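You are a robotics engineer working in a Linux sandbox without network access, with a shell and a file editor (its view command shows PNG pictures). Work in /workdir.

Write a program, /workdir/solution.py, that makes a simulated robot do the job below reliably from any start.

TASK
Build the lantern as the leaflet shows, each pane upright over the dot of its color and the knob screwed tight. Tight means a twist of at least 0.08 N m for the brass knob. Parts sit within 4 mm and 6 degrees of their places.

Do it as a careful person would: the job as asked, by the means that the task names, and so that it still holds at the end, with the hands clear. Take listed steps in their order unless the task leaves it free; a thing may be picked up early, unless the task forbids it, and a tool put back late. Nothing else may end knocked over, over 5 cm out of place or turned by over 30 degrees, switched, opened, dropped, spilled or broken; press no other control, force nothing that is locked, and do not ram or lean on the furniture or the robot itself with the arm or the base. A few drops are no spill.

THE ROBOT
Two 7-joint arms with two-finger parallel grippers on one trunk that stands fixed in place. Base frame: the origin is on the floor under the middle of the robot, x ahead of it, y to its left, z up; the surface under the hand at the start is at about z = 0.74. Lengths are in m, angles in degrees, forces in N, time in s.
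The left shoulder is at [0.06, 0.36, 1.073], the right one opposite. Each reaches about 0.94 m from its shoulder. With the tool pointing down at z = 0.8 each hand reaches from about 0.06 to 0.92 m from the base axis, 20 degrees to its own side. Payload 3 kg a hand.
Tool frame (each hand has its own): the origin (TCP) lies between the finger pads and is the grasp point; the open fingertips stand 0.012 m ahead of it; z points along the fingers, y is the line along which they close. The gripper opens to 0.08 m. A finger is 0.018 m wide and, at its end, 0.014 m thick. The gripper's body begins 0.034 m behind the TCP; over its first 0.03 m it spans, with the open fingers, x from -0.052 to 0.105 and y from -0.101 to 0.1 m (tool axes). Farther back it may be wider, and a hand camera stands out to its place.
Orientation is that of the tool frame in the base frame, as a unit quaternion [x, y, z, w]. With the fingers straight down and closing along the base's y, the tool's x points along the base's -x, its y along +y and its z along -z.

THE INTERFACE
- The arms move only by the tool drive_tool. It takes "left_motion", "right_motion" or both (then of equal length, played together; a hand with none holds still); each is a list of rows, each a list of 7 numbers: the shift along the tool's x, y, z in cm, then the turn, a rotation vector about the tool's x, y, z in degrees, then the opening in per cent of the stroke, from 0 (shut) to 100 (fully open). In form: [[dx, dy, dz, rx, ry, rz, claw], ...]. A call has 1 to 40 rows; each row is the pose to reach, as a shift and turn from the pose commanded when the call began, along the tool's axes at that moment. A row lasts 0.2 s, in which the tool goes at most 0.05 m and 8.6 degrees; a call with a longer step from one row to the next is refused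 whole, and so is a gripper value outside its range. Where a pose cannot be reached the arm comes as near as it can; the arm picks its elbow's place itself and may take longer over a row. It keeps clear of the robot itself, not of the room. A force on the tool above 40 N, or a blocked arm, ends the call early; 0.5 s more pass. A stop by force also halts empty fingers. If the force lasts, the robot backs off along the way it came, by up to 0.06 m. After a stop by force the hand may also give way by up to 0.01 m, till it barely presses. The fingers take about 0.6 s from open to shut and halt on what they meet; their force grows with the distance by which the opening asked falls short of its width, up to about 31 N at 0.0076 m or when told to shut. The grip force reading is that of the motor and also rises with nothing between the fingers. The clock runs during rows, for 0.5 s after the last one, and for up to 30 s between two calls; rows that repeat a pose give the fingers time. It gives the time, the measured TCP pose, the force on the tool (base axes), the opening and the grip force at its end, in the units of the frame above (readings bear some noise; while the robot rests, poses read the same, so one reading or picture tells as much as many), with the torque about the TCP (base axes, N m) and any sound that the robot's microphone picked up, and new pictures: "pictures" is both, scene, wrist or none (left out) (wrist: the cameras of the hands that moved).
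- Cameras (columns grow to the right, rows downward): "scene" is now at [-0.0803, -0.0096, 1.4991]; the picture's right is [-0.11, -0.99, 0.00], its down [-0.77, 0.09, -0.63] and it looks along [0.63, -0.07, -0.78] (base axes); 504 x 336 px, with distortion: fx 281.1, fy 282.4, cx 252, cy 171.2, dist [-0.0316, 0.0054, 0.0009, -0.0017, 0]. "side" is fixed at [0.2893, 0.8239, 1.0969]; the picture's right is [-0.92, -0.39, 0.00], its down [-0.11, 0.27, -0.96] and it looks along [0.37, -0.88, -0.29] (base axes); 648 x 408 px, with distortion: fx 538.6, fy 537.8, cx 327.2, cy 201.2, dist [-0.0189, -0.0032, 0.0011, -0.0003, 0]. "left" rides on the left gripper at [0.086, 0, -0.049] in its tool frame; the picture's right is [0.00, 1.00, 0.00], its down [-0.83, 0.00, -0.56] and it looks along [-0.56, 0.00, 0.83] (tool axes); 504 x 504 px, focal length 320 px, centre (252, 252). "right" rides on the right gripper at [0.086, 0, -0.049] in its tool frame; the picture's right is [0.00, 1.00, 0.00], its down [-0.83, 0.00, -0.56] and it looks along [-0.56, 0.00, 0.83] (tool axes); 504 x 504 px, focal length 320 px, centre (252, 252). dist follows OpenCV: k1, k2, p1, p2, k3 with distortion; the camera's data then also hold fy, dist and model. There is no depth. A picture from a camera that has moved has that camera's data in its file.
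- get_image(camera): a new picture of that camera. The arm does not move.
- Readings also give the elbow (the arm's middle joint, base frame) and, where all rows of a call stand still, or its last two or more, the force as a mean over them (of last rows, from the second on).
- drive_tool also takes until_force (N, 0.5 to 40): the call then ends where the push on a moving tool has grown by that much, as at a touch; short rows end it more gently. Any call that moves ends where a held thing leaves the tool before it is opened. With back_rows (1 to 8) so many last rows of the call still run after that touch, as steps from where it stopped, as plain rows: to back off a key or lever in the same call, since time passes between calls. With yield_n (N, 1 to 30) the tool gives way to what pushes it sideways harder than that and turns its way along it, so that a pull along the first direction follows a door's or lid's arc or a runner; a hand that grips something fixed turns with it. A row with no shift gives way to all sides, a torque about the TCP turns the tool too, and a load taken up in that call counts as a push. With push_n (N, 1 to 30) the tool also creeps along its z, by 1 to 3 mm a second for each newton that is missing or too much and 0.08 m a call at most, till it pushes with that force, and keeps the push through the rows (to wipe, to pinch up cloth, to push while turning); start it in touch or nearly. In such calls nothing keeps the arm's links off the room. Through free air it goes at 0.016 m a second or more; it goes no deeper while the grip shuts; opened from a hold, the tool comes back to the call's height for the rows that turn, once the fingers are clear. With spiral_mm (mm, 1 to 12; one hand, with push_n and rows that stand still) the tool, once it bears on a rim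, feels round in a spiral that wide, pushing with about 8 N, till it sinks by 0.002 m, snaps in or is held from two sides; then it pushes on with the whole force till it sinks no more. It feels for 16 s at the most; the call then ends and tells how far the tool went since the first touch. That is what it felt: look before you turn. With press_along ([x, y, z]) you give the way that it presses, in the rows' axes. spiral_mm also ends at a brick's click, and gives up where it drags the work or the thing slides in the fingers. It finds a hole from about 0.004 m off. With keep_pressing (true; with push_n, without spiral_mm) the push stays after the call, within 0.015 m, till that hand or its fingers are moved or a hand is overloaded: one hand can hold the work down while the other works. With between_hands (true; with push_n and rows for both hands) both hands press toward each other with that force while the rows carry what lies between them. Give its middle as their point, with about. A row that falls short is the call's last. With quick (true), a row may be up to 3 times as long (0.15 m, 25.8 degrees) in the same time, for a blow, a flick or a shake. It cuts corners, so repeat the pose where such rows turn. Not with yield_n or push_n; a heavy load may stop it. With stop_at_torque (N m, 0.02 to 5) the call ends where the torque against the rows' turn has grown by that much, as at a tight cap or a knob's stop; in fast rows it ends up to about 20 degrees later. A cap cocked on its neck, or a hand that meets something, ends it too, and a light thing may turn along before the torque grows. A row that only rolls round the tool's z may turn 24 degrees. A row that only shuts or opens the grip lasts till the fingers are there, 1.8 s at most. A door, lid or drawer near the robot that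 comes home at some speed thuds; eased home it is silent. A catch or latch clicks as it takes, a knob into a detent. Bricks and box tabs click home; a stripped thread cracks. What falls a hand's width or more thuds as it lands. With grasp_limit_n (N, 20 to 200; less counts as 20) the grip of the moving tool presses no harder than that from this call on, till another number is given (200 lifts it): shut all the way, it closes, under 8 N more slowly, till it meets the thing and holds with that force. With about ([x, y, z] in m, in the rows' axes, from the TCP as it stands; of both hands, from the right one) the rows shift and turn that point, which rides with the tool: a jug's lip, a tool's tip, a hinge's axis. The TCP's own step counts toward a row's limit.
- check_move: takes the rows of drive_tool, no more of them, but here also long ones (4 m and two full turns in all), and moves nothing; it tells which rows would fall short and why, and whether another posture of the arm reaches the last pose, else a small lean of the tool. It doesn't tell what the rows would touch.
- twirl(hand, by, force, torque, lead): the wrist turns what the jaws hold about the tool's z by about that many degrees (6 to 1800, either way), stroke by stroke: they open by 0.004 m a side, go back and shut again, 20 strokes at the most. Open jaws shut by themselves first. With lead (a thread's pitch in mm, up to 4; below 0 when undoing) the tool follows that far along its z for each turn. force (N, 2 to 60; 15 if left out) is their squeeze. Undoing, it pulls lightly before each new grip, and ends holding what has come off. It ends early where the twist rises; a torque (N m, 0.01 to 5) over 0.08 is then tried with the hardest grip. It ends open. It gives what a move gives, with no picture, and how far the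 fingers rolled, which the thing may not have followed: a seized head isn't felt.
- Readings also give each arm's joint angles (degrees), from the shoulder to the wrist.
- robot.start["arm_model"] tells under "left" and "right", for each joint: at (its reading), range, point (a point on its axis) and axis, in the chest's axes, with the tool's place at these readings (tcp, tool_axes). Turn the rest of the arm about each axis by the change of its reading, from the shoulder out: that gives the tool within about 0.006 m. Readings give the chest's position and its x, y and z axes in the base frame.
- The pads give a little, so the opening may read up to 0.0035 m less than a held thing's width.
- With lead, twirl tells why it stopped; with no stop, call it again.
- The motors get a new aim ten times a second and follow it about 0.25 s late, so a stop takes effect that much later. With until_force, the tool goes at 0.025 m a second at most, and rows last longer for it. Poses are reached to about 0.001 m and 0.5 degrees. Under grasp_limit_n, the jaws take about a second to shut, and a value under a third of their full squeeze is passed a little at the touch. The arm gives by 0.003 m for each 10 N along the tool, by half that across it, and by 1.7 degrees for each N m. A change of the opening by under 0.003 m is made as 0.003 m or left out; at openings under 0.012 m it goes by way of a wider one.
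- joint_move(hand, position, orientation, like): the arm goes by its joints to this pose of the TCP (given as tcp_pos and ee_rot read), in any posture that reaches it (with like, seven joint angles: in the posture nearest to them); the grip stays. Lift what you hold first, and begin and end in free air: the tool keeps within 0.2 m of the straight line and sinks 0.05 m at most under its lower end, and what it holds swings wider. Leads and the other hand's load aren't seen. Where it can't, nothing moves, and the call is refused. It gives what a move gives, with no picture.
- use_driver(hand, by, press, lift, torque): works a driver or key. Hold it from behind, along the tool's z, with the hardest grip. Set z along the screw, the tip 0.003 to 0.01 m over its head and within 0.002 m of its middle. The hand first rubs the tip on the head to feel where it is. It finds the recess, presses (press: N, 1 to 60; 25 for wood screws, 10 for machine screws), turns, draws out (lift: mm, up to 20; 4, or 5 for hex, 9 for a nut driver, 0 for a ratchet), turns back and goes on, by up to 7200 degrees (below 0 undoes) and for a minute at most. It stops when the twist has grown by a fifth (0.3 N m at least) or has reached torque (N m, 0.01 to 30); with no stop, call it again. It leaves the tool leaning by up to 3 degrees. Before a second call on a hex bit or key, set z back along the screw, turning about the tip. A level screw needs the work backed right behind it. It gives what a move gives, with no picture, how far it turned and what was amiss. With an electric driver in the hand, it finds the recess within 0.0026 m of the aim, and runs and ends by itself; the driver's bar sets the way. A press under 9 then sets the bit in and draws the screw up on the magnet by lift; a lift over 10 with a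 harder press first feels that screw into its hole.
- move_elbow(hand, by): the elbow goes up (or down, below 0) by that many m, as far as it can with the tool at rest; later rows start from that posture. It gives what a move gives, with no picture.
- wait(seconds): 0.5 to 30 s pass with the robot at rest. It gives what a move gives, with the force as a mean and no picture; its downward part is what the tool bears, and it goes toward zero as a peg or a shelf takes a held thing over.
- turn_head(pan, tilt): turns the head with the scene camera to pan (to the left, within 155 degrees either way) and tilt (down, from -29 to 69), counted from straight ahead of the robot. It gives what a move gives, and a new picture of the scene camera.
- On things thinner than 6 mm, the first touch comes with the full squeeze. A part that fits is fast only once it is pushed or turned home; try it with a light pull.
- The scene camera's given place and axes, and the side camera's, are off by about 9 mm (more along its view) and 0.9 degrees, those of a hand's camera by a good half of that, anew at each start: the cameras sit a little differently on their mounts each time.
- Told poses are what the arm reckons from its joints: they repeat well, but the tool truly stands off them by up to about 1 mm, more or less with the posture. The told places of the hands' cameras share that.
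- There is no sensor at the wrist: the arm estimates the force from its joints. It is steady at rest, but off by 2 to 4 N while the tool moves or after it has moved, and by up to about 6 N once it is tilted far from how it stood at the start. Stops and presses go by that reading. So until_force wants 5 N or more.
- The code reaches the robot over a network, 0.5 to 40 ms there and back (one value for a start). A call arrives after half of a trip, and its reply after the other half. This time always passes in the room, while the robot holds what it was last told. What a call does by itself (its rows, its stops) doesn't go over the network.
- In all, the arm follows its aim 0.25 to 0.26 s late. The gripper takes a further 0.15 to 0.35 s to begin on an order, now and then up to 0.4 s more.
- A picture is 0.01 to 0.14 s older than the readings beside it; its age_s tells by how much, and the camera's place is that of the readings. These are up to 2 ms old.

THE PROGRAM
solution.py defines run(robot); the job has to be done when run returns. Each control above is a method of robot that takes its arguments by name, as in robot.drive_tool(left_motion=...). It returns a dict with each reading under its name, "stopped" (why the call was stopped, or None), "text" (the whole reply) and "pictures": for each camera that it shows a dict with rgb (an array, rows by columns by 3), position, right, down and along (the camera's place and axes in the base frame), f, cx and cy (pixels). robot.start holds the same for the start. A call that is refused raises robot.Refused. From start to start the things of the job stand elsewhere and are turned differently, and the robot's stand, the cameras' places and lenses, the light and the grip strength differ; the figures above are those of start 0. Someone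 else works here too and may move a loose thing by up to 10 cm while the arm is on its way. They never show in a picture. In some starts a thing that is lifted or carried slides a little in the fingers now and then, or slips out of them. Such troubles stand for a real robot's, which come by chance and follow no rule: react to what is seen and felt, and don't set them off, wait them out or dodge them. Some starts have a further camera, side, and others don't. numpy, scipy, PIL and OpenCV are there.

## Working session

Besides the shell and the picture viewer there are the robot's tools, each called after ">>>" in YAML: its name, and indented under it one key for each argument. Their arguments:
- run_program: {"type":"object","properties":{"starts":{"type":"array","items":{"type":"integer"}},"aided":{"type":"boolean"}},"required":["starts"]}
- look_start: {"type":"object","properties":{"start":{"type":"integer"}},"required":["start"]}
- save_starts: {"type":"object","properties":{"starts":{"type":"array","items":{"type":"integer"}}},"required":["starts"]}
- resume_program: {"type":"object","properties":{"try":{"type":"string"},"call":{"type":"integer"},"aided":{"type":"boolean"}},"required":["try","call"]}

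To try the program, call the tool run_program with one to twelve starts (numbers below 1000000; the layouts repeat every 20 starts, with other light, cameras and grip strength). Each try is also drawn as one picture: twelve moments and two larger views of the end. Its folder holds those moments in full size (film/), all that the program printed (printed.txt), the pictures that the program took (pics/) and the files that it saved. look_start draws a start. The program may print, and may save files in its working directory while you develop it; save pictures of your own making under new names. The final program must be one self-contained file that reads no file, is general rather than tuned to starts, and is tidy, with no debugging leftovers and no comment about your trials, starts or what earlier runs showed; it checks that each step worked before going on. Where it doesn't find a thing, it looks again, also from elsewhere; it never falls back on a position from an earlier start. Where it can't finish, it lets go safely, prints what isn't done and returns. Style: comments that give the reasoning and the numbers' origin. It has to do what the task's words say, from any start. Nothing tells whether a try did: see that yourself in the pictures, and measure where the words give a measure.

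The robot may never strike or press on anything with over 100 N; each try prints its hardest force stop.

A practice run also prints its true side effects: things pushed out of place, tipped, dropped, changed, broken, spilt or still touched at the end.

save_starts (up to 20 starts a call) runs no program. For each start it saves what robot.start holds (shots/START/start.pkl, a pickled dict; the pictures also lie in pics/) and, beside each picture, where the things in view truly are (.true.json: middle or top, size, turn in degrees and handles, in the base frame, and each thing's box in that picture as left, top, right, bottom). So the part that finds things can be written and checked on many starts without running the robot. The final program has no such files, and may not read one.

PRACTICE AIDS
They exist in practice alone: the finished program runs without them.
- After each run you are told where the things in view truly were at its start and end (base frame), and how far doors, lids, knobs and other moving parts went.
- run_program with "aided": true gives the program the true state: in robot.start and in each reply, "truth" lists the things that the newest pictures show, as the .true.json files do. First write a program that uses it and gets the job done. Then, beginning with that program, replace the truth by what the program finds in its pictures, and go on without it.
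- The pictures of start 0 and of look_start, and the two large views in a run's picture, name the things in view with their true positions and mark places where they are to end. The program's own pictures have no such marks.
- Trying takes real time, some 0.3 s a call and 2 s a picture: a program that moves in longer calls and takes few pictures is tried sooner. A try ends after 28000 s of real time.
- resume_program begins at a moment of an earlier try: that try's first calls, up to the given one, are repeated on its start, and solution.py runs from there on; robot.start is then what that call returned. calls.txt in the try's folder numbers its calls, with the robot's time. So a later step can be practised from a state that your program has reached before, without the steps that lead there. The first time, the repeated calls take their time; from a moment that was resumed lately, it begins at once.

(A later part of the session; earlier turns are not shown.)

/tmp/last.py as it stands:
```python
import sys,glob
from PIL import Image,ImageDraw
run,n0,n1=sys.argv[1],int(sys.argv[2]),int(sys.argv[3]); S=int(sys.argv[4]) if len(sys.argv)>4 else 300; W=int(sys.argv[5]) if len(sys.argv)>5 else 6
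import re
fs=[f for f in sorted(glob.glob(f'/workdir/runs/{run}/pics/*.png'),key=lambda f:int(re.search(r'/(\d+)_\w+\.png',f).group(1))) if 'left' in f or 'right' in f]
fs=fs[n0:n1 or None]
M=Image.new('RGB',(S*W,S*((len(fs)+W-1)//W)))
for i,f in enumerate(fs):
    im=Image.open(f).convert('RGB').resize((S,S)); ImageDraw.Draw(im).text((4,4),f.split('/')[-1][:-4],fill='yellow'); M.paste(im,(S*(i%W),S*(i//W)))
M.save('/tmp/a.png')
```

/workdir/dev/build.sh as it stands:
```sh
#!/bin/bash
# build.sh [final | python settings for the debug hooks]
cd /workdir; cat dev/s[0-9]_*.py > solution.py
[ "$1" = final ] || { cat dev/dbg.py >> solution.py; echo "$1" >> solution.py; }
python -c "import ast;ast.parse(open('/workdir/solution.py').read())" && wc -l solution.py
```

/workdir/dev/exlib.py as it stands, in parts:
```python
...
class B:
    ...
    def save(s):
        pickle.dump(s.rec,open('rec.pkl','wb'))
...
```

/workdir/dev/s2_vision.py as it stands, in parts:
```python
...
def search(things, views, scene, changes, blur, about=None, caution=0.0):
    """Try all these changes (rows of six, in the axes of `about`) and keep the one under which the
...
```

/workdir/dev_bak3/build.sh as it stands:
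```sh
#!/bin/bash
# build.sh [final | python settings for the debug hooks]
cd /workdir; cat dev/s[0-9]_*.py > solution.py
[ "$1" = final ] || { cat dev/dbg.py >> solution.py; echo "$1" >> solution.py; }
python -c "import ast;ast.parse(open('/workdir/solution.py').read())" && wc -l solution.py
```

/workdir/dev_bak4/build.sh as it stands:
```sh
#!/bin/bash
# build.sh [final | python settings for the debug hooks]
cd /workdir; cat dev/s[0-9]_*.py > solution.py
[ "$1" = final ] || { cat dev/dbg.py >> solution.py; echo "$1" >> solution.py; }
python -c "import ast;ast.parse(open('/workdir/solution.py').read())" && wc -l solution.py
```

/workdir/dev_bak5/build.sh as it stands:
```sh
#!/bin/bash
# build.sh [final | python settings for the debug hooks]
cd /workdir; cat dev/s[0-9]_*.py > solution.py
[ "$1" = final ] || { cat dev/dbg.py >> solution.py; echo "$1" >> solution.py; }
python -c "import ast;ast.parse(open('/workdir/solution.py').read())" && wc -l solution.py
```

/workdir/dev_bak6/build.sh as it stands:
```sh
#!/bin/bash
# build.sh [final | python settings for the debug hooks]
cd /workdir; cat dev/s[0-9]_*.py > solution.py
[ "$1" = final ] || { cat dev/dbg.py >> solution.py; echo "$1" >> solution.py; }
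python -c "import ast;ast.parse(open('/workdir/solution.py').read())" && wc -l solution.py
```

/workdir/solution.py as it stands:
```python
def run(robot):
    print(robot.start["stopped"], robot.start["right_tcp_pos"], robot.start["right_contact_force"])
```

View /tmp/a.png

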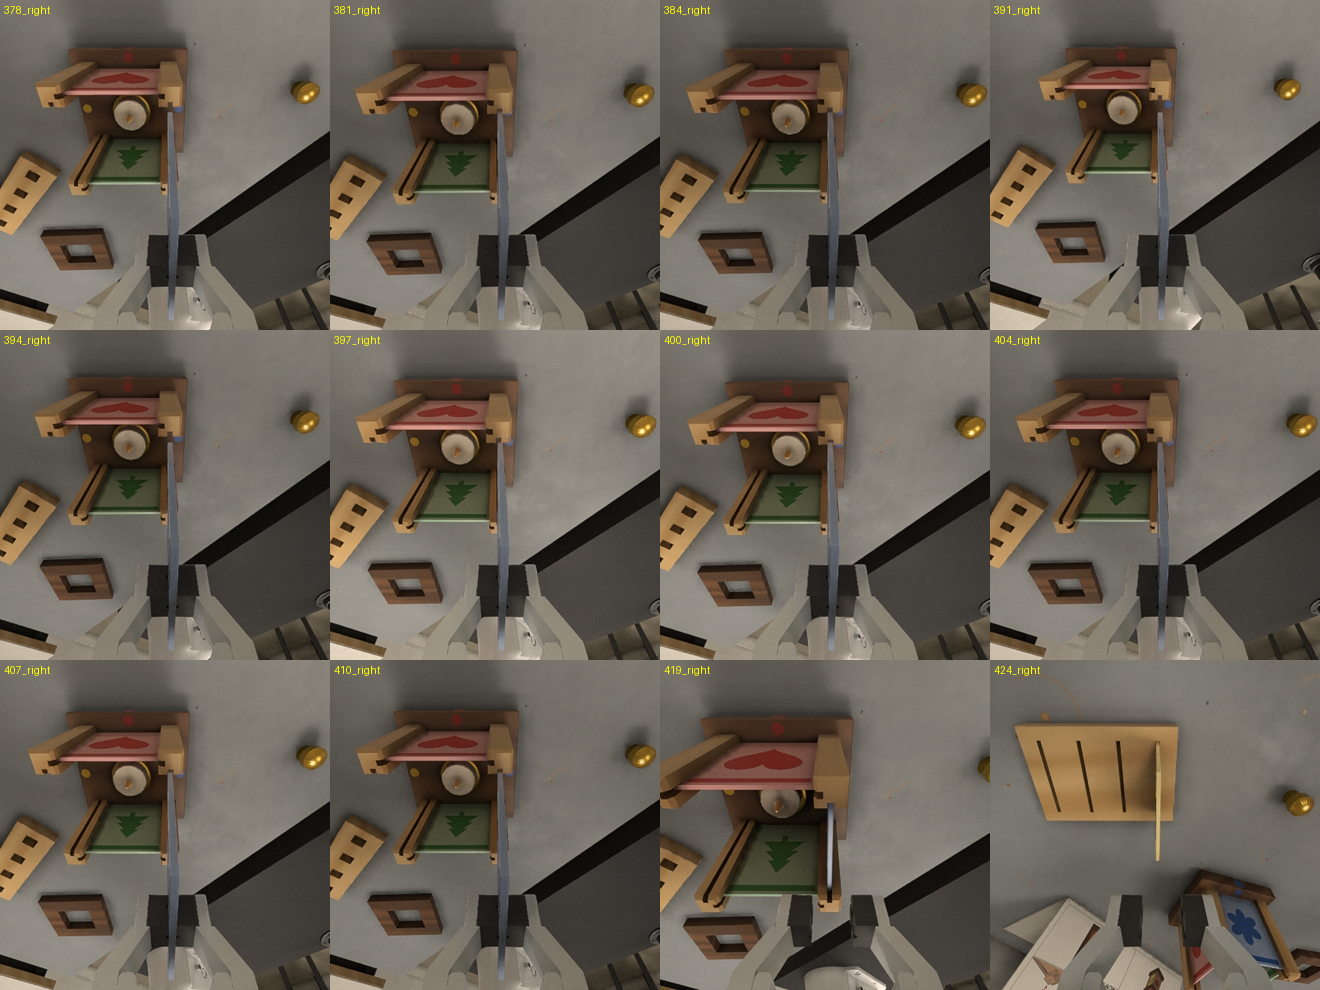

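>>> resume_program:
  try: "073_start222"
  call: 58

```text
start 222: the program ran to its end; ended at 89 s after 0 calls; force stops 0; side effects: lantern cup is still touched; picture: runs/077_start222/film.png
truly, at the start (base frame, m): lantern base middle [0.457, -0.008, 0.752], turned 41.0 degrees; brass cup middle [0.292, 0.056, 0.75], turned -4.0 degrees; battery tea light middle [0.3, -0.025, 0.763], turned -176.0 degrees; grooved post middle [0.518, 0.341, 0.807], turned -91.0 degrees; grooved post middle [0.517, 0.291, 0.807], turned 179.0 degrees; grooved post middle [0.516, 0.241, 0.807], turned -91.0 degrees; grooved post middle [0.515, 0.191, 0.807], turned 179.0 degrees; red heart pane middle [0.508, -0.314, 0.794], turned -119.0 degrees; yellow star pane middle [0.438, -0.275, 0.794], turned -119.0 degrees; green fir pane middle [0.543, -0.333, 0.794], turned -119.0 degrees; blue flower pane middle [0.473, -0.295, 0.794], turned -119.0 degrees; top frame middle [0.354, 0.339, 0.749], turned -136.0 degrees; copper roof middle [0.415, -0.541, 0.771], turned 47.0 degrees; brass knob middle [0.303, -0.168, 0.755], turned -156.0 degrees; leaflet middle [0.763, 0.066, 0.873], turned -85.0 degrees; post block middle [0.517, 0.266, 0.75], turned -91.0 degrees
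truly, at the end (base frame, m): lantern base middle [0.457, -0.008, 0.752], turned 41.0 degrees; brass cup middle [0.291, 0.056, 0.75], turned -4.0 degrees; battery tea light middle [0.3, -0.025, 0.763], turned -176.0 degrees; grooved post middle [0.518, 0.341, 0.807], turned -91.0 degrees; grooved post middle [0.517, 0.291, 0.807], turned 179.0 degrees; grooved post middle [0.516, 0.241, 0.807], turned -91.0 degrees; grooved post middle [0.515, 0.191, 0.807], turned 179.0 degrees; red heart pane middle [0.508, -0.314, 0.794], turned -119.0 degrees; yellow star pane middle [0.438, -0.275, 0.794], turned -119.0 degrees; green fir pane middle [0.543, -0.333, 0.794], turned -119.0 degrees; blue flower pane middle [0.473, -0.295, 0.794], turned -119.0 degrees; top frame middle [0.354, 0.339, 0.749], turned -136.0 degrees; copper roof middle [0.415, -0.541, 0.771], turned 47.0 degrees; brass knob middle [0.303, -0.168, 0.755], turned -156.0 degrees; post block middle [0.517, 0.266, 0.75], turned -91.0 degrees; pane block middle [0.491, -0.304, 0.749], turned -119.0 degrees
None [0.4197, -0.4203, 1.1186] [2.5, 1.9, 0.9]
```

>>> resume_program:
  try: "073_start222"
  call: 72

```text
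start 222: the program ran to its end; ended at 106 s after 0 calls; force stops 1, the hardest at 40 N; side effects: lantern cup is still touched; picture: runs/078_start222/film.png
truly, at the start (base frame, m): lantern base middle [0.457, -0.008, 0.752], turned 41.0 degrees; brass cup middle [0.292, 0.056, 0.75], turned -4.0 degrees; battery tea light middle [0.3, -0.025, 0.763], turned -176.0 degrees; grooved post middle [0.518, 0.341, 0.807], turned -91.0 degrees; grooved post middle [0.517, 0.291, 0.807], turned 179.0 degrees; grooved post middle [0.516, 0.241, 0.807], turned -91.0 degrees; grooved post middle [0.515, 0.191, 0.807], turned 179.0 degrees; red heart pane middle [0.508, -0.314, 0.794], turned -119.0 degrees; yellow star pane middle [0.438, -0.275, 0.794], turned -119.0 degrees; green fir pane middle [0.543, -0.333, 0.794], turned -119.0 degrees; blue flower pane middle [0.473, -0.295, 0.794], turned -119.0 degrees; top frame middle [0.354, 0.339, 0.749], turned -136.0 degrees; copper roof middle [0.415, -0.541, 0.771], turned 47.0 degrees; brass knob middle [0.303, -0.168, 0.755], turned -156.0 degrees; leaflet middle [0.763, 0.066, 0.873], turned -85.0 degrees; post block middle [0.517, 0.266, 0.75], turned -91.0 degrees
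truly, at the end (base frame, m): lantern base middle [0.458, -0.009, 0.752], turned 41.0 degrees; brass cup middle [0.458, -0.009, 0.768], turned 7.0 degrees; battery tea light middle [0.3, -0.025, 0.763], turned -176.0 degrees; grooved post middle [0.518, 0.341, 0.807], turned -91.0 degrees; grooved post middle [0.517, 0.291, 0.807], turned 179.0 degrees; grooved post middle [0.516, 0.241, 0.807], turned -91.0 degrees; grooved post middle [0.515, 0.191, 0.807], turned 179.0 degrees; red heart pane middle [0.508, -0.314, 0.794], turned -119.0 degrees; yellow star pane middle [0.438, -0.275, 0.794], turned -119.0 degrees; green fir pane middle [0.543, -0.333, 0.794], turned -119.0 degrees; blue flower pane middle [0.473, -0.295, 0.794], turned -119.0 degrees; top frame middle [0.354, 0.339, 0.749], turned -136.0 degrees; copper roof middle [0.415, -0.541, 0.771], turned 47.0 degrees; brass knob middle [0.303, -0.168, 0.755], turned -156.0 degrees; post block middle [0.517, 0.266, 0.75], turned -91.0 degrees; pane block middle [0.491, -0.304, 0.749], turned -119.0 degrees
stopped in row 3 (left hand): the force on the tool passed its limit at 40 N (the readings are from after the stop); the commanded pose is now the measured one [0.4197, -0.4204, 1.1186] [2.2, -1.1, 0.6]
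```

```bash
cd /workdir && dev/build.sh final && cmp solution.py final_073.py.bak && cmp solution.py runs/073_start220/solution.py && echo same
```

```text
2075 solution.py
same
```

>>> run_program:
  starts: [230,231,232,233,234,235,236,237,238,239]

```text
start 230: the program ran to its end; ended at 853 s after 512 calls; force stops 0; side effects: none; picture: runs/079_start230/film.png
truly, at the start (base frame, m): lantern base middle [0.677, -0.016, 0.752], turned -91.0 degrees; brass cup middle [0.483, 0.01, 0.75], turned 103.0 degrees; battery tea light middle [0.54, -0.096, 0.763], turned -96.0 degrees; grooved post middle [0.695, 0.246, 0.807], turned -89.0 degrees; grooved post middle [0.696, 0.196, 0.807], turned -179.0 degrees; grooved post middle [0.697, 0.146, 0.807], turned -89.0 degrees; grooved post middle [0.699, 0.096, 0.807], turned -179.0 degrees; red heart pane middle [0.659, -0.275, 0.794], turned -125.0 degrees; yellow star pane middle [0.593, -0.229, 0.794], turned -125.0 degrees; green fir pane middle [0.691, -0.298, 0.794], turned -125.0 degrees; blue flower pane middle [0.626, -0.252, 0.794], turned -125.0 degrees; top frame middle [0.531, 0.201, 0.749], turned -96.0 degrees; copper roof middle [0.665, -0.504, 0.771], turned 45.0 degrees; brass knob middle [0.433, -0.275, 0.755], turned 107.0 degrees; post block middle [0.697, 0.171, 0.75], turned -89.0 degrees; pane block middle [0.642, -0.264, 0.749], turned -125.0 degrees
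truly, at the end (base frame, m): lantern base middle [0.678, -0.016, 0.752], turned -91.0 degrees; brass cup middle [0.678, -0.016, 0.768], turned 88.0 degrees; battery tea light middle [0.678, -0.016, 0.785], turned -97.0 degrees; grooved post middle [0.632, 0.03, 0.809], turned -91.0 degrees; grooved post middle [0.724, 0.029, 0.809], turned 179.0 degrees; grooved post middle [0.631, -0.062, 0.809], turned -1.0 degrees; grooved post middle [0.723, -0.063, 0.809], turned 89.0 degrees; red heart pane middle [0.632, -0.015, 0.813], turned -91.0 degrees; yellow star pane middle [0.677, -0.062, 0.813], turned 179.0 degrees; green fir pane middle [0.724, -0.017, 0.813], turned -91.0 degrees; blue flower pane middle [0.679, 0.03, 0.813], turned 179.0 degrees; top frame middle [0.678, -0.016, 0.872], turned -91.0 degrees; copper roof middle [0.678, -0.016, 0.904], turned 88.0 degrees; brass knob middle [0.678, -0.016, 0.941], turned 119.0 degrees
The lantern is built, and its knob is tight.

start 231: the program ran to its end; ended at 941 s after 537 calls; force stops 0; side effects: none; picture: runs/079_start231/film.png
truly, at the start (base frame, m): lantern base middle [0.54, -0.12, 0.752], turned 140.0 degrees; brass cup middle [0.547, 0.023, 0.75], turned -74.0 degrees; battery tea light middle [0.711, -0.161, 0.763], turned 159.0 degrees; grooved post middle [0.699, 0.197, 0.807], turned -87.0 degrees; grooved post middle [0.701, 0.147, 0.807], turned -177.0 degrees; grooved post middle [0.703, 0.097, 0.807], turned -87.0 degrees; grooved post middle [0.706, 0.047, 0.807], turned -177.0 degrees; red heart pane middle [0.679, -0.366, 0.794], turned -96.0 degrees; yellow star pane middle [0.6, -0.357, 0.794], turned -96.0 degrees; green fir pane middle [0.719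, -0.371, 0.794], turned -96.0 degrees; blue flower pane middle [0.64, -0.362, 0.794], turned -96.0 degrees; top frame middle [0.493, 0.214, 0.749], turned 154.0 degrees; copper roof middle [0.481, -0.463, 0.771], turned -110.0 degrees; brass knob middle [0.397, -0.076, 0.755], turned 177.0 degrees; pane block middle [0.66, -0.364, 0.749], turned -96.0 degrees
truly, at the end (base frame, m): lantern base middle [0.541, -0.119, 0.752], turned 141.0 degrees; brass cup middle [0.542, -0.119, 0.768], turned -84.0 degrees; battery tea light middle [0.542, -0.118, 0.785], turned 160.0 degrees; grooved post middle [0.606, -0.113, 0.809], turned 141.0 degrees; grooved post middle [0.534, -0.055, 0.809], turned -130.0 degrees; grooved post middle [0.476, -0.126, 0.809], turned -39.0 degrees; grooved post middle [0.547, -0.184, 0.809], turned 51.0 degrees; red heart pane middle [0.571, -0.084, 0.813], turned -39.0 degrees; yellow star pane middle [0.506, -0.09, 0.813], turned -130.0 degrees; green fir pane middle [0.512, -0.155, 0.813], turned -39.0 degrees; blue flower pane middle [0.577, -0.148, 0.813], turned -129.0 degrees; top frame middle [0.541, -0.119, 0.872], turned 51.0 degrees; copper roof middle [0.542, -0.119, 0.904], turned -129.0 degrees; brass knob middle [0.542, -0.119, 0.941], turned 123.0 degrees; pane block middle [0.659, -0.364, 0.749], turned -96.0 degrees
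The post has slipped out of the fingers, and is looked for.
The lantern is built, and its knob is tight.

start 232: the program ran to its end; ended at 875 s after 514 calls; force stops 1, the hardest at 40 N; side effects: none; picture: runs/079_start232/film.png
truly, at the start (base frame, m): lantern base middle [0.437, 0.015, 0.752], turned 156.0 degrees; brass cup middle [0.448, 0.164, 0.75], turned 173.0 degrees; battery tea light middle [0.694, -0.114, 0.763], turned -154.0 degrees; grooved post middle [0.644, 0.241, 0.807], turned -80.0 degrees; grooved post middle [0.652, 0.191, 0.807], turned -170.0 degrees; grooved post middle [0.661, 0.142, 0.807], turned -80.0 degrees; grooved post middle [0.669, 0.093, 0.807], turned -170.0 degrees; red heart pane middle [0.535, -0.179, 0.794], turned -103.0 degrees; yellow star pane middle [0.457, -0.161, 0.794], turned -103.0 degrees; green fir pane middle [0.574, -0.188, 0.794], turned -103.0 degrees; blue flower pane middle [0.496, -0.17, 0.794], turned -103.0 degrees; top frame middle [0.435, 0.388, 0.749], turned -164.0 degrees; copper roof middle [0.439, -0.45, 0.771], turned -9.0 degrees; brass knob middle [0.653, -0.034, 0.755], turned 14.0 degrees; post block middle [0.657, 0.167, 0.75], turned -80.0 degrees; pane block middle [0.515, -0.174, 0.749], turned -103.0 degrees
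truly, at the end (base frame, m): lantern base middle [0.44, 0.016, 0.752], turned 156.0 degrees; brass cup middle [0.44, 0.017, 0.768], turned 163.0 degrees; battery tea light middle [0.44, 0.017, 0.785], turned -42.0 degrees; grooved post middle [0.379, -0.007, 0.809], turned -24.0 degrees; grooved post middle [0.463, -0.044, 0.809], turned 66.0 degrees; grooved post middle [0.416, 0.077, 0.809], turned -114.0 degrees; grooved post middle [0.501, 0.04, 0.809], turned 156.0 degrees; red heart pane middle [0.459, 0.058, 0.813], turned -24.0 degrees; yellow star pane middle [0.397, 0.035, 0.813], turned -114.0 degrees; green fir pane middle [0.42, -0.025, 0.813], turned -24.0 degrees; blue flower pane middle [0.481, -0.003, 0.813], turned -114.0 degrees; top frame middle [0.44, 0.016, 0.872], turned 156.0 degrees; copper roof middle [0.439, 0.016, 0.904], turned 66.0 degrees; brass knob middle [0.439, 0.016, 0.941], turned 35.0 degrees
The lantern is built, and its knob is tight.

start 233: the program ran to its end; ended at 1818 s after 1049 calls; force stops 0; side effects: none; picture: runs/079_start233/film.png
truly, at the start (base frame, m): lantern base middle [0.688, -0.024, 0.752], turned 1.0 degrees; brass cup middle [0.7, 0.108, 0.75], turned 12.0 degrees; battery tea light middle [0.468, -0.454, 0.763], turned 94.0 degrees; grooved post middle [0.751, 0.351, 0.807], turned -120.0 degrees; grooved post middle [0.726, 0.307, 0.807], turned 150.0 degrees; grooved post middle [0.701, 0.264, 0.807], turned -120.0 degrees; grooved post middle [0.676, 0.221, 0.807], turned 150.0 degrees; red heart pane middle [0.705, -0.218, 0.794], turned -88.0 degrees; yellow star pane middle [0.625, -0.22, 0.794], turned -88.0 degrees; green fir pane middle [0.745, -0.217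, 0.794], turned -88.0 degrees; blue flower pane middle [0.665, -0.219, 0.794], turned -88.0 degrees; top frame middle [0.519, 0.313, 0.749], turned 131.0 degrees; copper roof middle [0.597, -0.411, 0.771], turned 125.0 degrees; brass knob middle [0.527, -0.027, 0.755], turned -152.0 degrees; pane block middle [0.685, -0.219, 0.749], turned -88.0 degrees; leaflet middle [0.918, -0.085, 0.873], turned -92.0 degrees
truly, at the end (base frame, m): lantern base middle [0.688, -0.024, 0.752], turned 1.0 degrees; brass cup middle [0.688, -0.024, 0.768], turned -17.0 degrees; battery tea light middle [0.688, -0.023, 0.785], turned 140.0 degrees; grooved post middle [0.733, 0.023, 0.809], turned -179.0 degrees; grooved post middle [0.641, 0.022, 0.809], turned -89.0 degrees; grooved post middle [0.643, -0.07, 0.809], turned 1.0 degrees; grooved post middle [0.735, -0.069, 0.809], turned 91.0 degrees; red heart pane middle [0.688, -0.07, 0.813], turned -179.0 degrees; yellow star pane middle [0.734, -0.023, 0.813], turned -89.0 degrees; green fir pane middle [0.687, 0.023, 0.813], turned -179.0 degrees; blue flower pane middle [0.642, -0.024, 0.813], turned -89.0 degrees; top frame middle [0.688, -0.024, 0.872], turned 91.0 degrees; copper roof middle [0.687, -0.023, 0.904], turned -179.0 degrees; brass knob middle [0.687, -0.023, 0.941], turned -76.0 degrees
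The post has slipped out of the fingers, and is looked for.
The post has slipped out of the fingers, and is looked for.
The blue pane has slipped out of the fingers, and is looked for.
The roof has slipped out of the fingers, and is looked for.
The lantern is built, and its knob is tight.

start 234: the program ran to its end; ended at 821 s after 483 calls; force stops 0; side effects: none; picture: runs/079_start234/film.png
truly, at the start (base frame, m): lantern base middle [0.607, -0.001, 0.752], turned -56.0 degrees; brass cup middle [0.704, 0.223, 0.75], turned 12.0 degrees; battery tea light middle [0.426, -0.112, 0.763], turned -79.0 degrees; grooved post middle [0.527, 0.338, 0.807], turned -76.0 degrees; grooved post middle [0.539, 0.289, 0.807], turned -166.0 degrees; grooved post middle [0.551, 0.241, 0.807], turned -76.0 degrees; grooved post middle [0.563, 0.192, 0.807], turned -166.0 degrees; red heart pane middle [0.52, -0.267, 0.794], turned -69.0 degrees; yellow star pane middle [0.446, -0.296, 0.794], turned -69.0 degrees; green fir pane middle [0.558, -0.252, 0.794], turned -69.0 degrees; blue flower pane middle [0.483, -0.281, 0.794], turned -69.0 degrees; top frame middle [0.403, 0.185, 0.749], turned -88.0 degrees; copper roof middle [0.582, -0.473, 0.771], turned -19.0 degrees; brass knob middle [0.394, 0.017, 0.755], turned 14.0 degrees; pane block middle [0.502, -0.274, 0.749], turned -69.0 degrees; post block middle [0.545, 0.265, 0.75], turned -76.0 degrees
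truly, at the end (base frame, m): lantern base middle [0.608, -0.001, 0.752], turned -56.0 degrees; brass cup middle [0.608, -0.001, 0.768], turned -1.0 degrees; battery tea light middle [0.608, -0.001, 0.785], turned -76.0 degrees; grooved post middle [0.595, -0.065, 0.809], turned 34.0 degrees; grooved post middle [0.671, -0.014, 0.809], turned 123.0 degrees; grooved post middle [0.544, 0.011, 0.81], turned -56.0 degrees; grooved post middle [0.62, 0.063, 0.809], turned -146.0 degrees; red heart pane middle [0.569, -0.026, 0.813], turned -57.0 degrees; yellow star pane middle [0.633, -0.039, 0.813], turned -147.0 degrees; green fir pane middle [0.646, 0.024, 0.813], turned -57.0 degrees; blue flower pane middle [0.582, 0.037, 0.813], turned -147.0 degrees; top frame middle [0.608, -0.001, 0.872], turned -56.0 degrees; copper roof middle [0.608, -0.001, 0.904], turned -56.0 degrees; brass knob middle [0.608, -0.001, 0.941], turned 3.0 degrees; pane block middle [0.501, -0.274, 0.749], turned -69.0 degrees; post block middle [0.544, 0.265, 0.75], turned -76.0 degrees
The lantern is built, and its knob is tight.

start 235: the program ran to its end; ended at 824 s after 491 calls; force stops 0; side effects: none; picture: runs/079_start235/film.png
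truly, at the start (base frame, m): lantern base middle [0.599, -0.067, 0.752], turned 63.0 degrees; brass cup middle [0.396, -0.125, 0.75], turned -36.0 degrees; battery tea light middle [0.419, -0.52, 0.763], turned 160.0 degrees; grooved post middle [0.676, 0.264, 0.807], turned -116.0 degrees; grooved post middle [0.653, 0.219, 0.807], turned 154.0 degrees; grooved post middle [0.631, 0.175, 0.807], turned -116.0 degrees; grooved post middle [0.609, 0.13, 0.807], turned 154.0 degrees; red heart pane middle [0.598, -0.352, 0.794], turned -87.0 degrees; yellow star pane middle [0.518, -0.357, 0.794], turned -87.0 degrees; green fir pane middle [0.638, -0.35, 0.794], turned -87.0 degrees; blue flower pane middle [0.558, -0.354, 0.794], turned -87.0 degrees; top frame middle [0.432, 0.193, 0.749], turned 155.0 degrees; copper roof middle [0.423, -0.33, 0.771], turned -95.0 degrees; brass knob middle [0.456, -0.041, 0.755], turned -109.0 degrees; pane block middle [0.578, -0.353, 0.749], turned -87.0 degrees; post block middle [0.642, 0.197, 0.75], turned -116.0 degrees
truly, at the end (base frame, m): lantern base middle [0.599, -0.066, 0.752], turned 63.0 degrees; brass cup middle [0.599, -0.066, 0.768], turned -18.0 degrees; battery tea light middle [0.599, -0.065, 0.785], turned -137.0 degrees; grooved post middle [0.579, -0.004, 0.809], turned -117.0 degrees; grooved post middle [0.661, -0.046, 0.809], turned 153.0 degrees; grooved post middle [0.537, -0.086, 0.809], turned -27.0 degrees; grooved post middle [0.619, -0.128, 0.809], turned 63.0 degrees; red heart pane middle [0.64, -0.087, 0.813], turned -117.0 degrees; yellow star pane middle [0.619, -0.025, 0.813], turned -27.0 degrees; green fir pane middle [0.557, -0.045, 0.813], turned -117.0 degrees; blue flower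 pane middle [0.577, -0.107, 0.813], turned -27.0 degrees; top frame middle [0.599, -0.066, 0.872], turned 153.0 degrees; copper roof middle [0.599, -0.066, 0.904], turned -117.0 degrees; brass knob middle [0.599, -0.066, 0.941], turned 179.0 degrees; pane block middle [0.579, -0.353, 0.749], turned -87.0 degrees
The lantern is built, and its knob is tight.

start 236: the program ran to its end; ended at 898 s after 528 calls; force stops 0; side effects: none; picture: runs/079_start236/film.png
truly, at the start (base frame, m): lantern base middle [0.495, 0.044, 0.752], turned 20.0 degrees; brass cup middle [0.423, -0.106, 0.75], turned 67.0 degrees; battery tea light middle [0.338, -0.17, 0.763], turned -55.0 degrees; grooved post middle [0.599, 0.323, 0.807], turned -64.0 degrees; grooved post middle [0.621, 0.278, 0.807], turned -154.0 degrees; grooved post middle [0.643, 0.233, 0.807], turned -64.0 degrees; grooved post middle [0.665, 0.188, 0.807], turned -154.0 degrees; red heart pane middle [0.61, -0.211, 0.794], turned -113.0 degrees; yellow star pane middle [0.537, -0.179, 0.794], turned -113.0 degrees; green fir pane middle [0.647, -0.227, 0.794], turned -113.0 degrees; blue flower pane middle [0.573, -0.195, 0.794], turned -113.0 degrees; top frame middle [0.474, 0.35, 0.749], turned -88.0 degrees; copper roof middle [0.468, -0.416, 0.771], turned -142.0 degrees; brass knob middle [0.428, -0.185, 0.755], turned -29.0 degrees; pane block middle [0.592, -0.203, 0.749], turned -113.0 degrees; post block middle [0.632, 0.256, 0.75], turned -64.0 degrees
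truly, at the end (base frame, m): lantern base middle [0.495, 0.043, 0.752], turned 22.0 degrees; brass cup middle [0.495, 0.043, 0.768], turned 72.0 degrees; battery tea light middle [0.496, 0.043, 0.785], turned -34.0 degrees; grooved post middle [0.469, -0.016, 0.809], turned 22.0 degrees; grooved post middle [0.555, 0.018, 0.809], turned 111.0 degrees; grooved post middle [0.435, 0.069, 0.809], turned -69.0 degrees; grooved post middle [0.521, 0.103, 0.809], turned -159.0 degrees; red heart pane middle [0.511, 0.001, 0.813], turned -159.0 degrees; yellow star pane middle [0.538, 0.06, 0.813], turned -68.0 degrees; green fir pane middle [0.478, 0.086, 0.813], turned -159.0 degrees; blue flower pane middle [0.452, 0.027, 0.813], turned -68.0 degrees; top frame middle [0.495, 0.044, 0.872], turned -69.0 degrees; copper roof middle [0.495, 0.044, 0.904], turned -69.0 degrees; brass knob middle [0.495, 0.044, 0.941], turned -8.0 degrees
The post has slipped out of the fingers, and is looked for.
The lantern is built, and its knob is tight.

start 237: the program ran to its end; ended at 895 s after 517 calls; force stops 0; side effects: none; picture: runs/079_start237/film.png
truly, at the start (base frame, m): lantern base middle [0.645, 0.057, 0.752], turned -104.0 degrees; brass cup middle [0.469, 0.122, 0.75], turned -125.0 degrees; battery tea light middle [0.414, 0.201, 0.763], turned 56.0 degrees; grooved post middle [0.666, 0.37, 0.807], turned -77.0 degrees; grooved post middle [0.677, 0.322, 0.807], turned -167.0 degrees; grooved post middle [0.688, 0.273, 0.807], turned -77.0 degrees; grooved post middle [0.699, 0.224, 0.807], turned -167.0 degrees; red heart pane middle [0.545, -0.176, 0.794], turned -121.0 degrees; yellow star pane middle [0.477, -0.136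, 0.794], turned -121.0 degrees; green fir pane middle [0.58, -0.197, 0.794], turned -121.0 degrees; blue flower pane middle [0.511, -0.156, 0.794], turned -121.0 degrees; top frame middle [0.501, 0.326, 0.749], turned 106.0 degrees; copper roof middle [0.687, -0.354, 0.771], turned 68.0 degrees; brass knob middle [0.509, -0.037, 0.755], turned -20.0 degrees; pane block middle [0.528, -0.166, 0.749], turned -121.0 degrees; post block middle [0.682, 0.297, 0.75], turned -77.0 degrees
truly, at the end (base frame, m): lantern base middle [0.644, 0.057, 0.752], turned -104.0 degrees; brass cup middle [0.645, 0.057, 0.768], turned -109.0 degrees; battery tea light middle [0.645, 0.056, 0.785], turned 57.0 degrees; grooved post middle [0.678, 0.001, 0.809], turned 75.0 degrees; grooved post middle [0.701, 0.09, 0.81], turned 165.0 degrees; grooved post middle [0.589, 0.024, 0.809], turned -15.0 degrees; grooved post middle [0.611, 0.113, 0.809], turned -105.0 degrees; red heart pane middle [0.6, 0.068, 0.813], turned -104.0 degrees; yellow star pane middle [0.632, 0.013, 0.813], turned -15.0 degrees; green fir pane middle [0.689, 0.045, 0.813], turned -105.0 degrees; blue flower pane middle [0.656, 0.102, 0.813], turned -15.0 degrees; top frame middle [0.644, 0.057, 0.872], turned 75.0 degrees; copper roof middle [0.644, 0.057, 0.904], turned 76.0 degrees; brass knob middle [0.644, 0.057, 0.941], turned 10.0 degrees
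The post has slipped out of the fingers, and is looked for.
The lantern is built, and its knob is tight.

start 238: the program ran to its end; ended at 2212 s after 1247 calls; force stops 1, the hardest at 40 N; side effects: none; picture: runs/079_start238/film.png
truly, at the start (base frame, m): lantern base middle [0.702, -0.013, 0.752], turned 86.0 degrees; brass cup middle [0.464, 0.009, 0.75], turned -117.0 degrees; battery tea light middle [0.637, -0.407, 0.763], turned -90.0 degrees; grooved post middle [0.742, 0.256, 0.807], turned -105.0 degrees; grooved post middle [0.729, 0.208, 0.807], turned 165.0 degrees; grooved post middle [0.716, 0.159, 0.807], turned -105.0 degrees; grooved post middle [0.703, 0.111, 0.807], turned 165.0 degrees; red heart pane middle [0.684, -0.19, 0.794], turned -95.0 degrees; yellow star pane middle [0.604, -0.183, 0.794], turned -95.0 degrees; green fir pane middle [0.723, -0.193, 0.794], turned -95.0 degrees; blue flower pane middle [0.644, -0.186, 0.794], turned -95.0 degrees; top frame middle [0.553, 0.228, 0.749], turned 25.0 degrees; copper roof middle [0.57, -0.515, 0.771], turned 20.0 degrees; brass knob middle [0.534, -0.357, 0.755], turned -121.0 degrees; pane block middle [0.664, -0.188, 0.749], turned -95.0 degrees; post block middle [0.723, 0.184, 0.75], turned -105.0 degrees
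truly, at the end (base frame, m): lantern base middle [0.702, -0.013, 0.752], turned 86.0 degrees; brass cup middle [0.702, -0.013, 0.768], turned -136.0 degrees; battery tea light middle [0.703, -0.013, 0.785], turned -46.0 degrees; grooved post middle [0.66, 0.036, 0.809], turned -95.0 degrees; grooved post middle [0.751, 0.029, 0.809], turned 176.0 degrees; grooved post middle [0.653, -0.056, 0.809], turned -5.0 degrees; grooved post middle [0.745, -0.063, 0.809], turned 85.0 degrees; red heart pane middle [0.748, -0.017, 0.813], turned -94.0 degrees; yellow star pane middle [0.706, 0.033, 0.813], turned -5.0 degrees; green fir pane middle [0.656, -0.009, 0.813], turned -95.0 degrees; blue flower pane middle [0.698, -0.059, 0.813], turned 175.0 degrees; top frame middle [0.702, -0.013, 0.872], turned -5.0 degrees; copper roof middle [0.702, -0.013, 0.904], turned 85.0 degrees; brass knob middle [0.702, -0.013, 0.941], turned -83.0 degrees
The yellow pane has slipped out of the fingers, and is looked for.
The lantern is built, and its knob is tight.

start 239: the program ran to its end; ended at 977 s after 560 calls; force stops 0; side effects: none; picture: runs/079_start239/film.png
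truly, at the start (base frame, m): lantern base middle [0.576, 0.085, 0.752], turned -55.0 degrees; brass cup middle [0.461, 0.289, 0.75], turned 104.0 degrees; battery tea light middle [0.673, -0.322, 0.763], turned -6.0 degrees; grooved post middle [0.739, 0.416, 0.807], turned -100.0 degrees; grooved post middle [0.731, 0.367, 0.807], turned 170.0 degrees; grooved post middle [0.722, 0.318, 0.807], turned -100.0 degrees; grooved post middle [0.713, 0.268, 0.807], turned 170.0 degrees; red heart pane middle [0.7, -0.195, 0.794], turned -101.0 degrees; yellow star pane middle [0.621, -0.18, 0.794], turned -101.0 degrees; green fir pane middle [0.739, -0.203, 0.794], turned -101.0 degrees; blue flower pane middle [0.66, -0.188, 0.794], turned -101.0 degrees; top frame middle [0.484, 0.474, 0.749], turned -26.0 degrees; copper roof middle [0.473, -0.257, 0.771], turned 140.0 degrees; brass knob middle [0.572, -0.083, 0.755], turned -130.0 degrees; pane block middle [0.68, -0.192, 0.749], turned -101.0 degrees; post block middle [0.726, 0.342, 0.75], turned -100.0 degrees
truly, at the end (base frame, m): lantern base middle [0.577, 0.085, 0.752], turned -57.0 degrees; brass cup middle [0.577, 0.085, 0.768], turned 92.0 degrees; battery tea light middle [0.577, 0.086, 0.785], turned 12.0 degrees; grooved post middle [0.563, 0.021, 0.809], turned 33.0 degrees; grooved post middle [0.641, 0.072, 0.809], turned 123.0 degrees; grooved post middle [0.513, 0.099, 0.809], turned -57.0 degrees; grooved post middle [0.59, 0.149, 0.809], turned -147.0 degrees; red heart pane middle [0.538, 0.06, 0.813], turned -57.0 degrees; yellow star pane middle [0.601, 0.046, 0.813], turned -147.0 degrees; green fir pane middle [0.615, 0.11, 0.813], turned -57.0 degrees; blue flower pane middle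 [0.551, 0.124, 0.813], turned -147.0 degrees; top frame middle [0.577, 0.085, 0.872], turned -57.0 degrees; copper roof middle [0.576, 0.085, 0.904], turned -147.0 degrees; brass knob middle [0.576, 0.085, 0.941], turned -128.0 degrees
The red pane has slipped out of the fingers, and is looked for.
The top frame has slipped out of the fingers, and is looked for.
The lantern is built, and its knob is tight.
```

```bash
cd /workdir && cmp solution.py runs/079_start239/solution.py && cmp solution.py runs/073_start220/solution.py && echo "same file as tested" && grep -c "slipped" runs/073_start2*/printed.txt runs/079_start2*/printed.txt | grep -v ":0"; cat runs/073_start2*/printed.txt runs/079_start2*/printed.txt | sort | uniq -c; awk 'length>120' solution.py | wc -l; grep -n "^import\|^from\|print(" solution.py; cat /tmp/m.py
```

```text
same file as tested
runs/073_start227/printed.txt:1
runs/073_start228/printed.txt:1
runs/079_start231/printed.txt:1
runs/079_start233/printed.txt:4
runs/079_start236/printed.txt:1
runs/079_start237/printed.txt:1
runs/079_start238/printed.txt:1
runs/079_start239/printed.txt:2
      1 The blue pane has slipped out of the fingers, and is looked for.
      1 The green pane has slipped out of the fingers, and is looked for.
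     20 The lantern is built, and its knob is tight.
      6 The post has slipped out of the fingers, and is looked for.
      1 The red pane has slipped out of the fingers, and is looked for.
      1 The roof has slipped out of the fingers, and is looked for.
      1 The top frame has slipped out of the fingers, and is looked for.
      1 The yellow pane has slipped out of the fingers, and is looked for.
0
10:import functools
11:import itertools
13:import cv2
14:import numpy as np
15:from scipy.optimize import least_squares
16:from scipy.spatial import ConvexHull, KDTree
17:from scipy.spatial.transform import Rotation
1983:                print(f"The {part.name} has slipped out of the fingers, and is looked for.")
2072:            print(f"Stopped: {trouble}.")
2075:    print("Not set in: " + ", ".join(missing) + "." if missing else "The lantern is built, and its knob is tight.")
import sys,glob,json,numpy as np
from PIL import Image,ImageDraw
run=sys.argv[1]; starts=sys.argv[2].split(','); 
out=[]
for s in starts:
    fs=[f for f in sorted(glob.glob(f'runs/{run}_start{s}/pics/*.png')) if 'left' in f or 'right' in f]
    # the last picture before the frame is fetched: the last one that still shows much pane colour
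    pick=None
    for f in fs[-24:-9]:
        a=np.asarray(Image.open(f).convert('RGB')).astype(float)+8
        r,g,b=a[...,0],a[...,1],a[...,2]
        n=min(((g/r>1.3)&(g/b>1.25)).sum(),((b/r>1.5)&(b/g>1.2)).sum(),((r/g>2)&(g/b<1.25)).sum())
        if pick is None or n>pick[0]: pick=(n,f)
    im=Image.open(pick[1]).convert('RGB').resize((380,380)); ImageDraw.Draw(im).text((4,4),s,fill='yellow'); out.append(im)
W=5; M=Image.new('RGB',(380*W,380*((len(out)+W-1)//W)))
for i,im in enumerate(out): M.paste(im,(380*(i%W),380*(i//W)))
M.save('/tmp/a.png')
```

View /workdir/runs/079_start238/film.png

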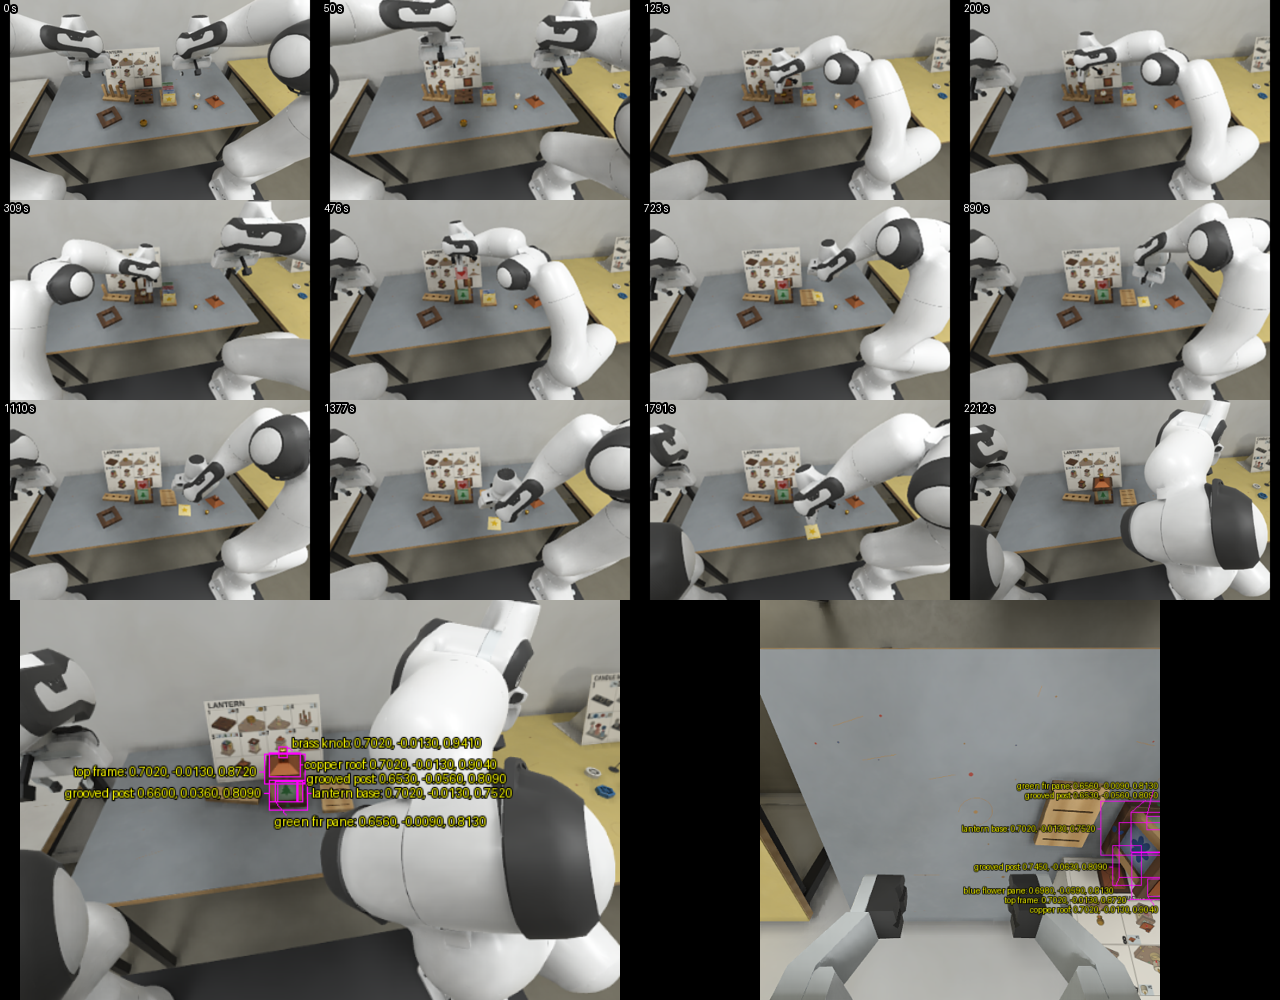

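```bash
cd /workdir && python - <<'E'
import glob,re,numpy as np
from PIL import Image,ImageDraw
out=[]
for s in range(230,240):
    fs=[f for f in sorted(glob.glob(f'runs/079_start{s}/pics/*.png'),key=lambda f:int(re.search(r'/(\d+)_\w+\.png',f).group(1))) if 'left' in f or 'right' in f]
    pick=None
    for f in fs[-45 if s in (233,239) else -24:-9]:
        a=np.asarray(Image.open(f).convert('RGB')).astype(float)+8
        r,g,b=a[...,0],a[...,1],a[...,2]
        n=min(((g/r>1.3)&(g/b>1.25)).sum(),((b/r>1.5)&(b/g>1.2)).sum(),((r/g>2)&(g/b<1.25)).sum())
        if pick is None or n>pick[0]: pick=(n,f)
    im=Image.open(pick[1]).convert('RGB').resize((380,380)); ImageDraw.Draw(im).text((4,4),str(s),fill='yellow'); out.append(im)
M=Image.new('RGB',(1900,760))
for i,im in enumerate(out): M.paste(im,(380*(i%5),380*(i//5)))
M.save('/tmp/a.png')
# true end places as reported: base (x, y, yaw), then yellow, green, blue, red
T={220:(.642,.014,-64,.661,-.028,.684,.033,.622,.055,.601,-.006),221:(.633,.012,-179,.587,.012,.634,-.034,.679,.013,.632,.058),
222:(.458,-.009,38,.495,.019,.43,.027,.421,-.037,.486,-.046),223:(.563,.066,-27,.604,.044,.584,.107,.522,.087,.542,.025),
224:(.51,-.012,136,.477,.02,.478,-.045,.543,-.044,.542,.021),225:(.655,-.132,-72,.669,-.176,.699,-.118,.641,-.088,.611,-.145),
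226:(.545,.019,-68,.561,-.024,.588,.036,.527,.061,.502,.002),227:(.667,-.11,-5,.713,-.114,.67,-.064,.621,-.106,.663,-.155),
228:(.54,.099,-35,.577,.072,.567,.136,.502,.125,.514,.061),229:(.541,.141,-4,.586,.138,.544,.187,.495,.145,.538,.095),
230:(.678,-.016,-91,.677,-.062,.724,-.017,.679,.03,.632,-.015),231:(.541,-.119,141,.506,-.09,.512,-.155,.577,-.148,.571,-.084),
232:(.44,.016,156,.397,.035,.42,-.025,.481,-.003,.459,.058),233:(.688,-.024,1,.734,-.023,.687,.023,.642,-.024,.688,-.07),
234:(.608,-.001,-56,.633,-.039,.646,.024,.582,.037,.569,-.026),235:(.599,-.066,63,.619,-.025,.557,-.045,.577,-.107,.64,-.087),
236:(.495,.043,22,.538,.06,.478,.086,.452,.027,.511,.001),237:(.644,.057,-104,.632,.013,.689,.045,.656,.102,.6,.068),
238:(.702,-.013,86,.706,.033,.656,-.009,.698,-.059,.748,-.017),239:(.577,.085,-57,.601,.046,.615,.11,.551,.124,.538,.06)}
for s,v in T.items():
    a=np.radians(v[2]+90*np.arange(4)); want=np.array(v[:2])+.046*np.c_[np.cos(a),np.sin(a)]
    print(s,'worst pane offset %.1f mm'%(np.linalg.norm(want-np.reshape(v[3:],(4,2)),axis=1).max()*1e3),end='; ')
E
```

```text
220 worst pane offset 1.3 mm; 221 worst pane offset 0.8 mm; 222 worst pane offset 0.8 mm; 223 worst pane offset 1.1 mm; 224 worst pane offset 0.1 mm; 225 worst pane offset 1.2 mm; 226 worst pane offset 1.3 mm; 227 worst pane offset 1.0 mm; 228 worst pane offset 0.9 mm; 229 worst pane offset 0.9 mm; 230 worst pane offset 0.2 mm; 231 worst pane offset 1.3 mm; 232 worst pane offset 1.6 mm; 233 worst pane offset 1.0 mm; 234 worst pane offset 1.1 mm; 235 worst pane offset 1.1 mm; 236 worst pane offset 1.4 mm; 237 worst pane offset 1.1 mm; 238 worst pane offset 0.8 mm; 239 worst pane offset 1.1 mm; 
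```

View /tmp/a.png

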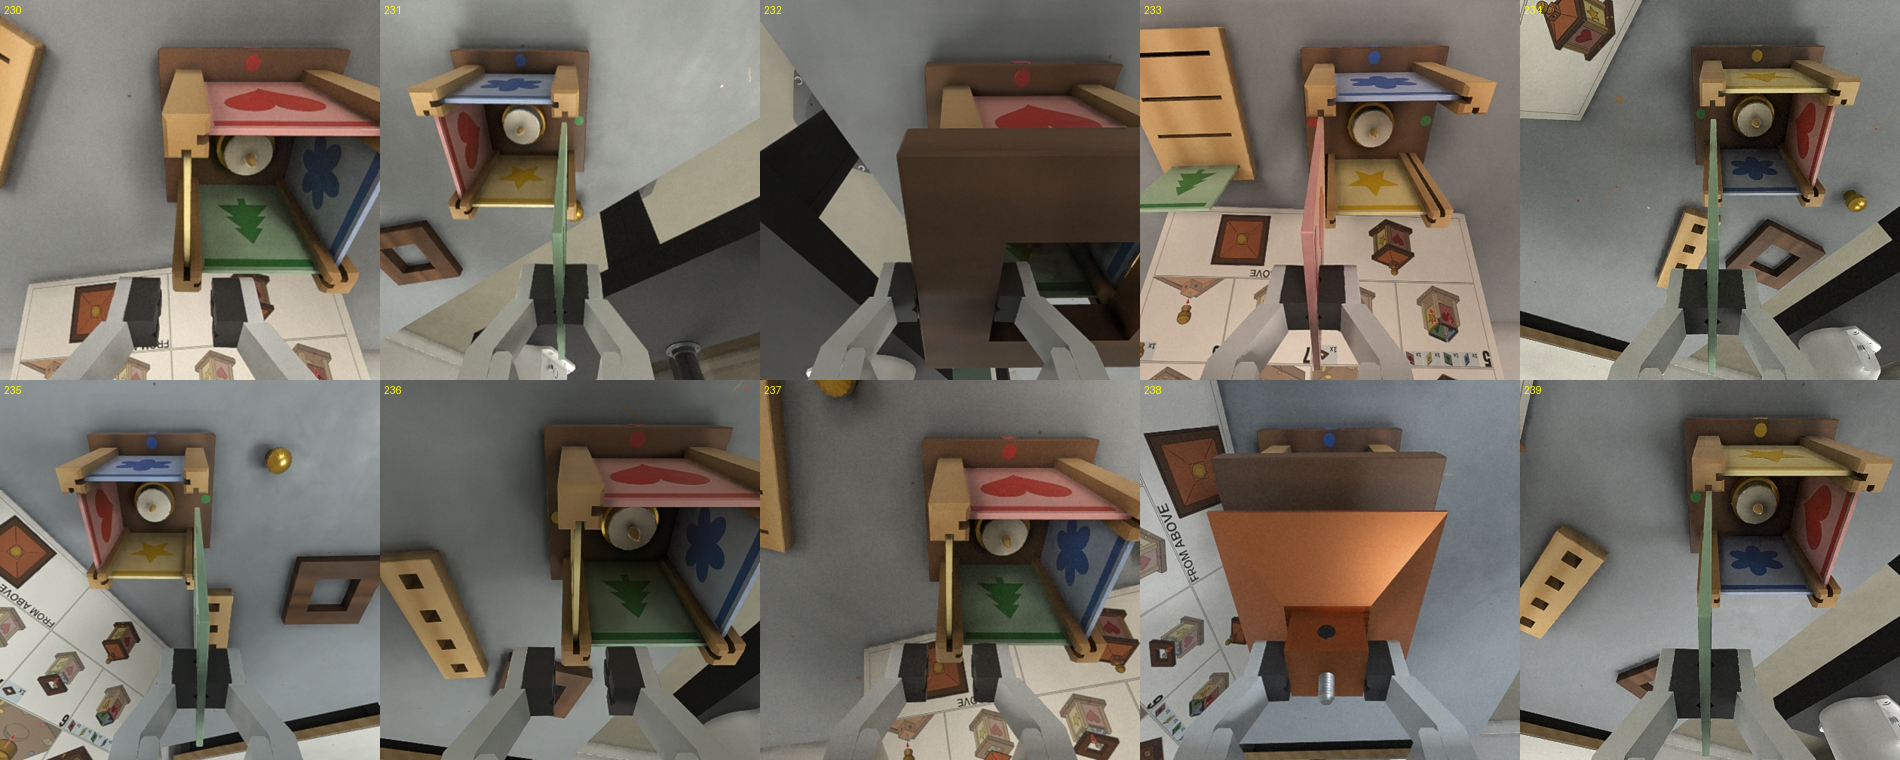

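```bash
cd /workdir && python /tmp/last.py 079_start238 -26 -17 420 3
```

```text
(no output)
```

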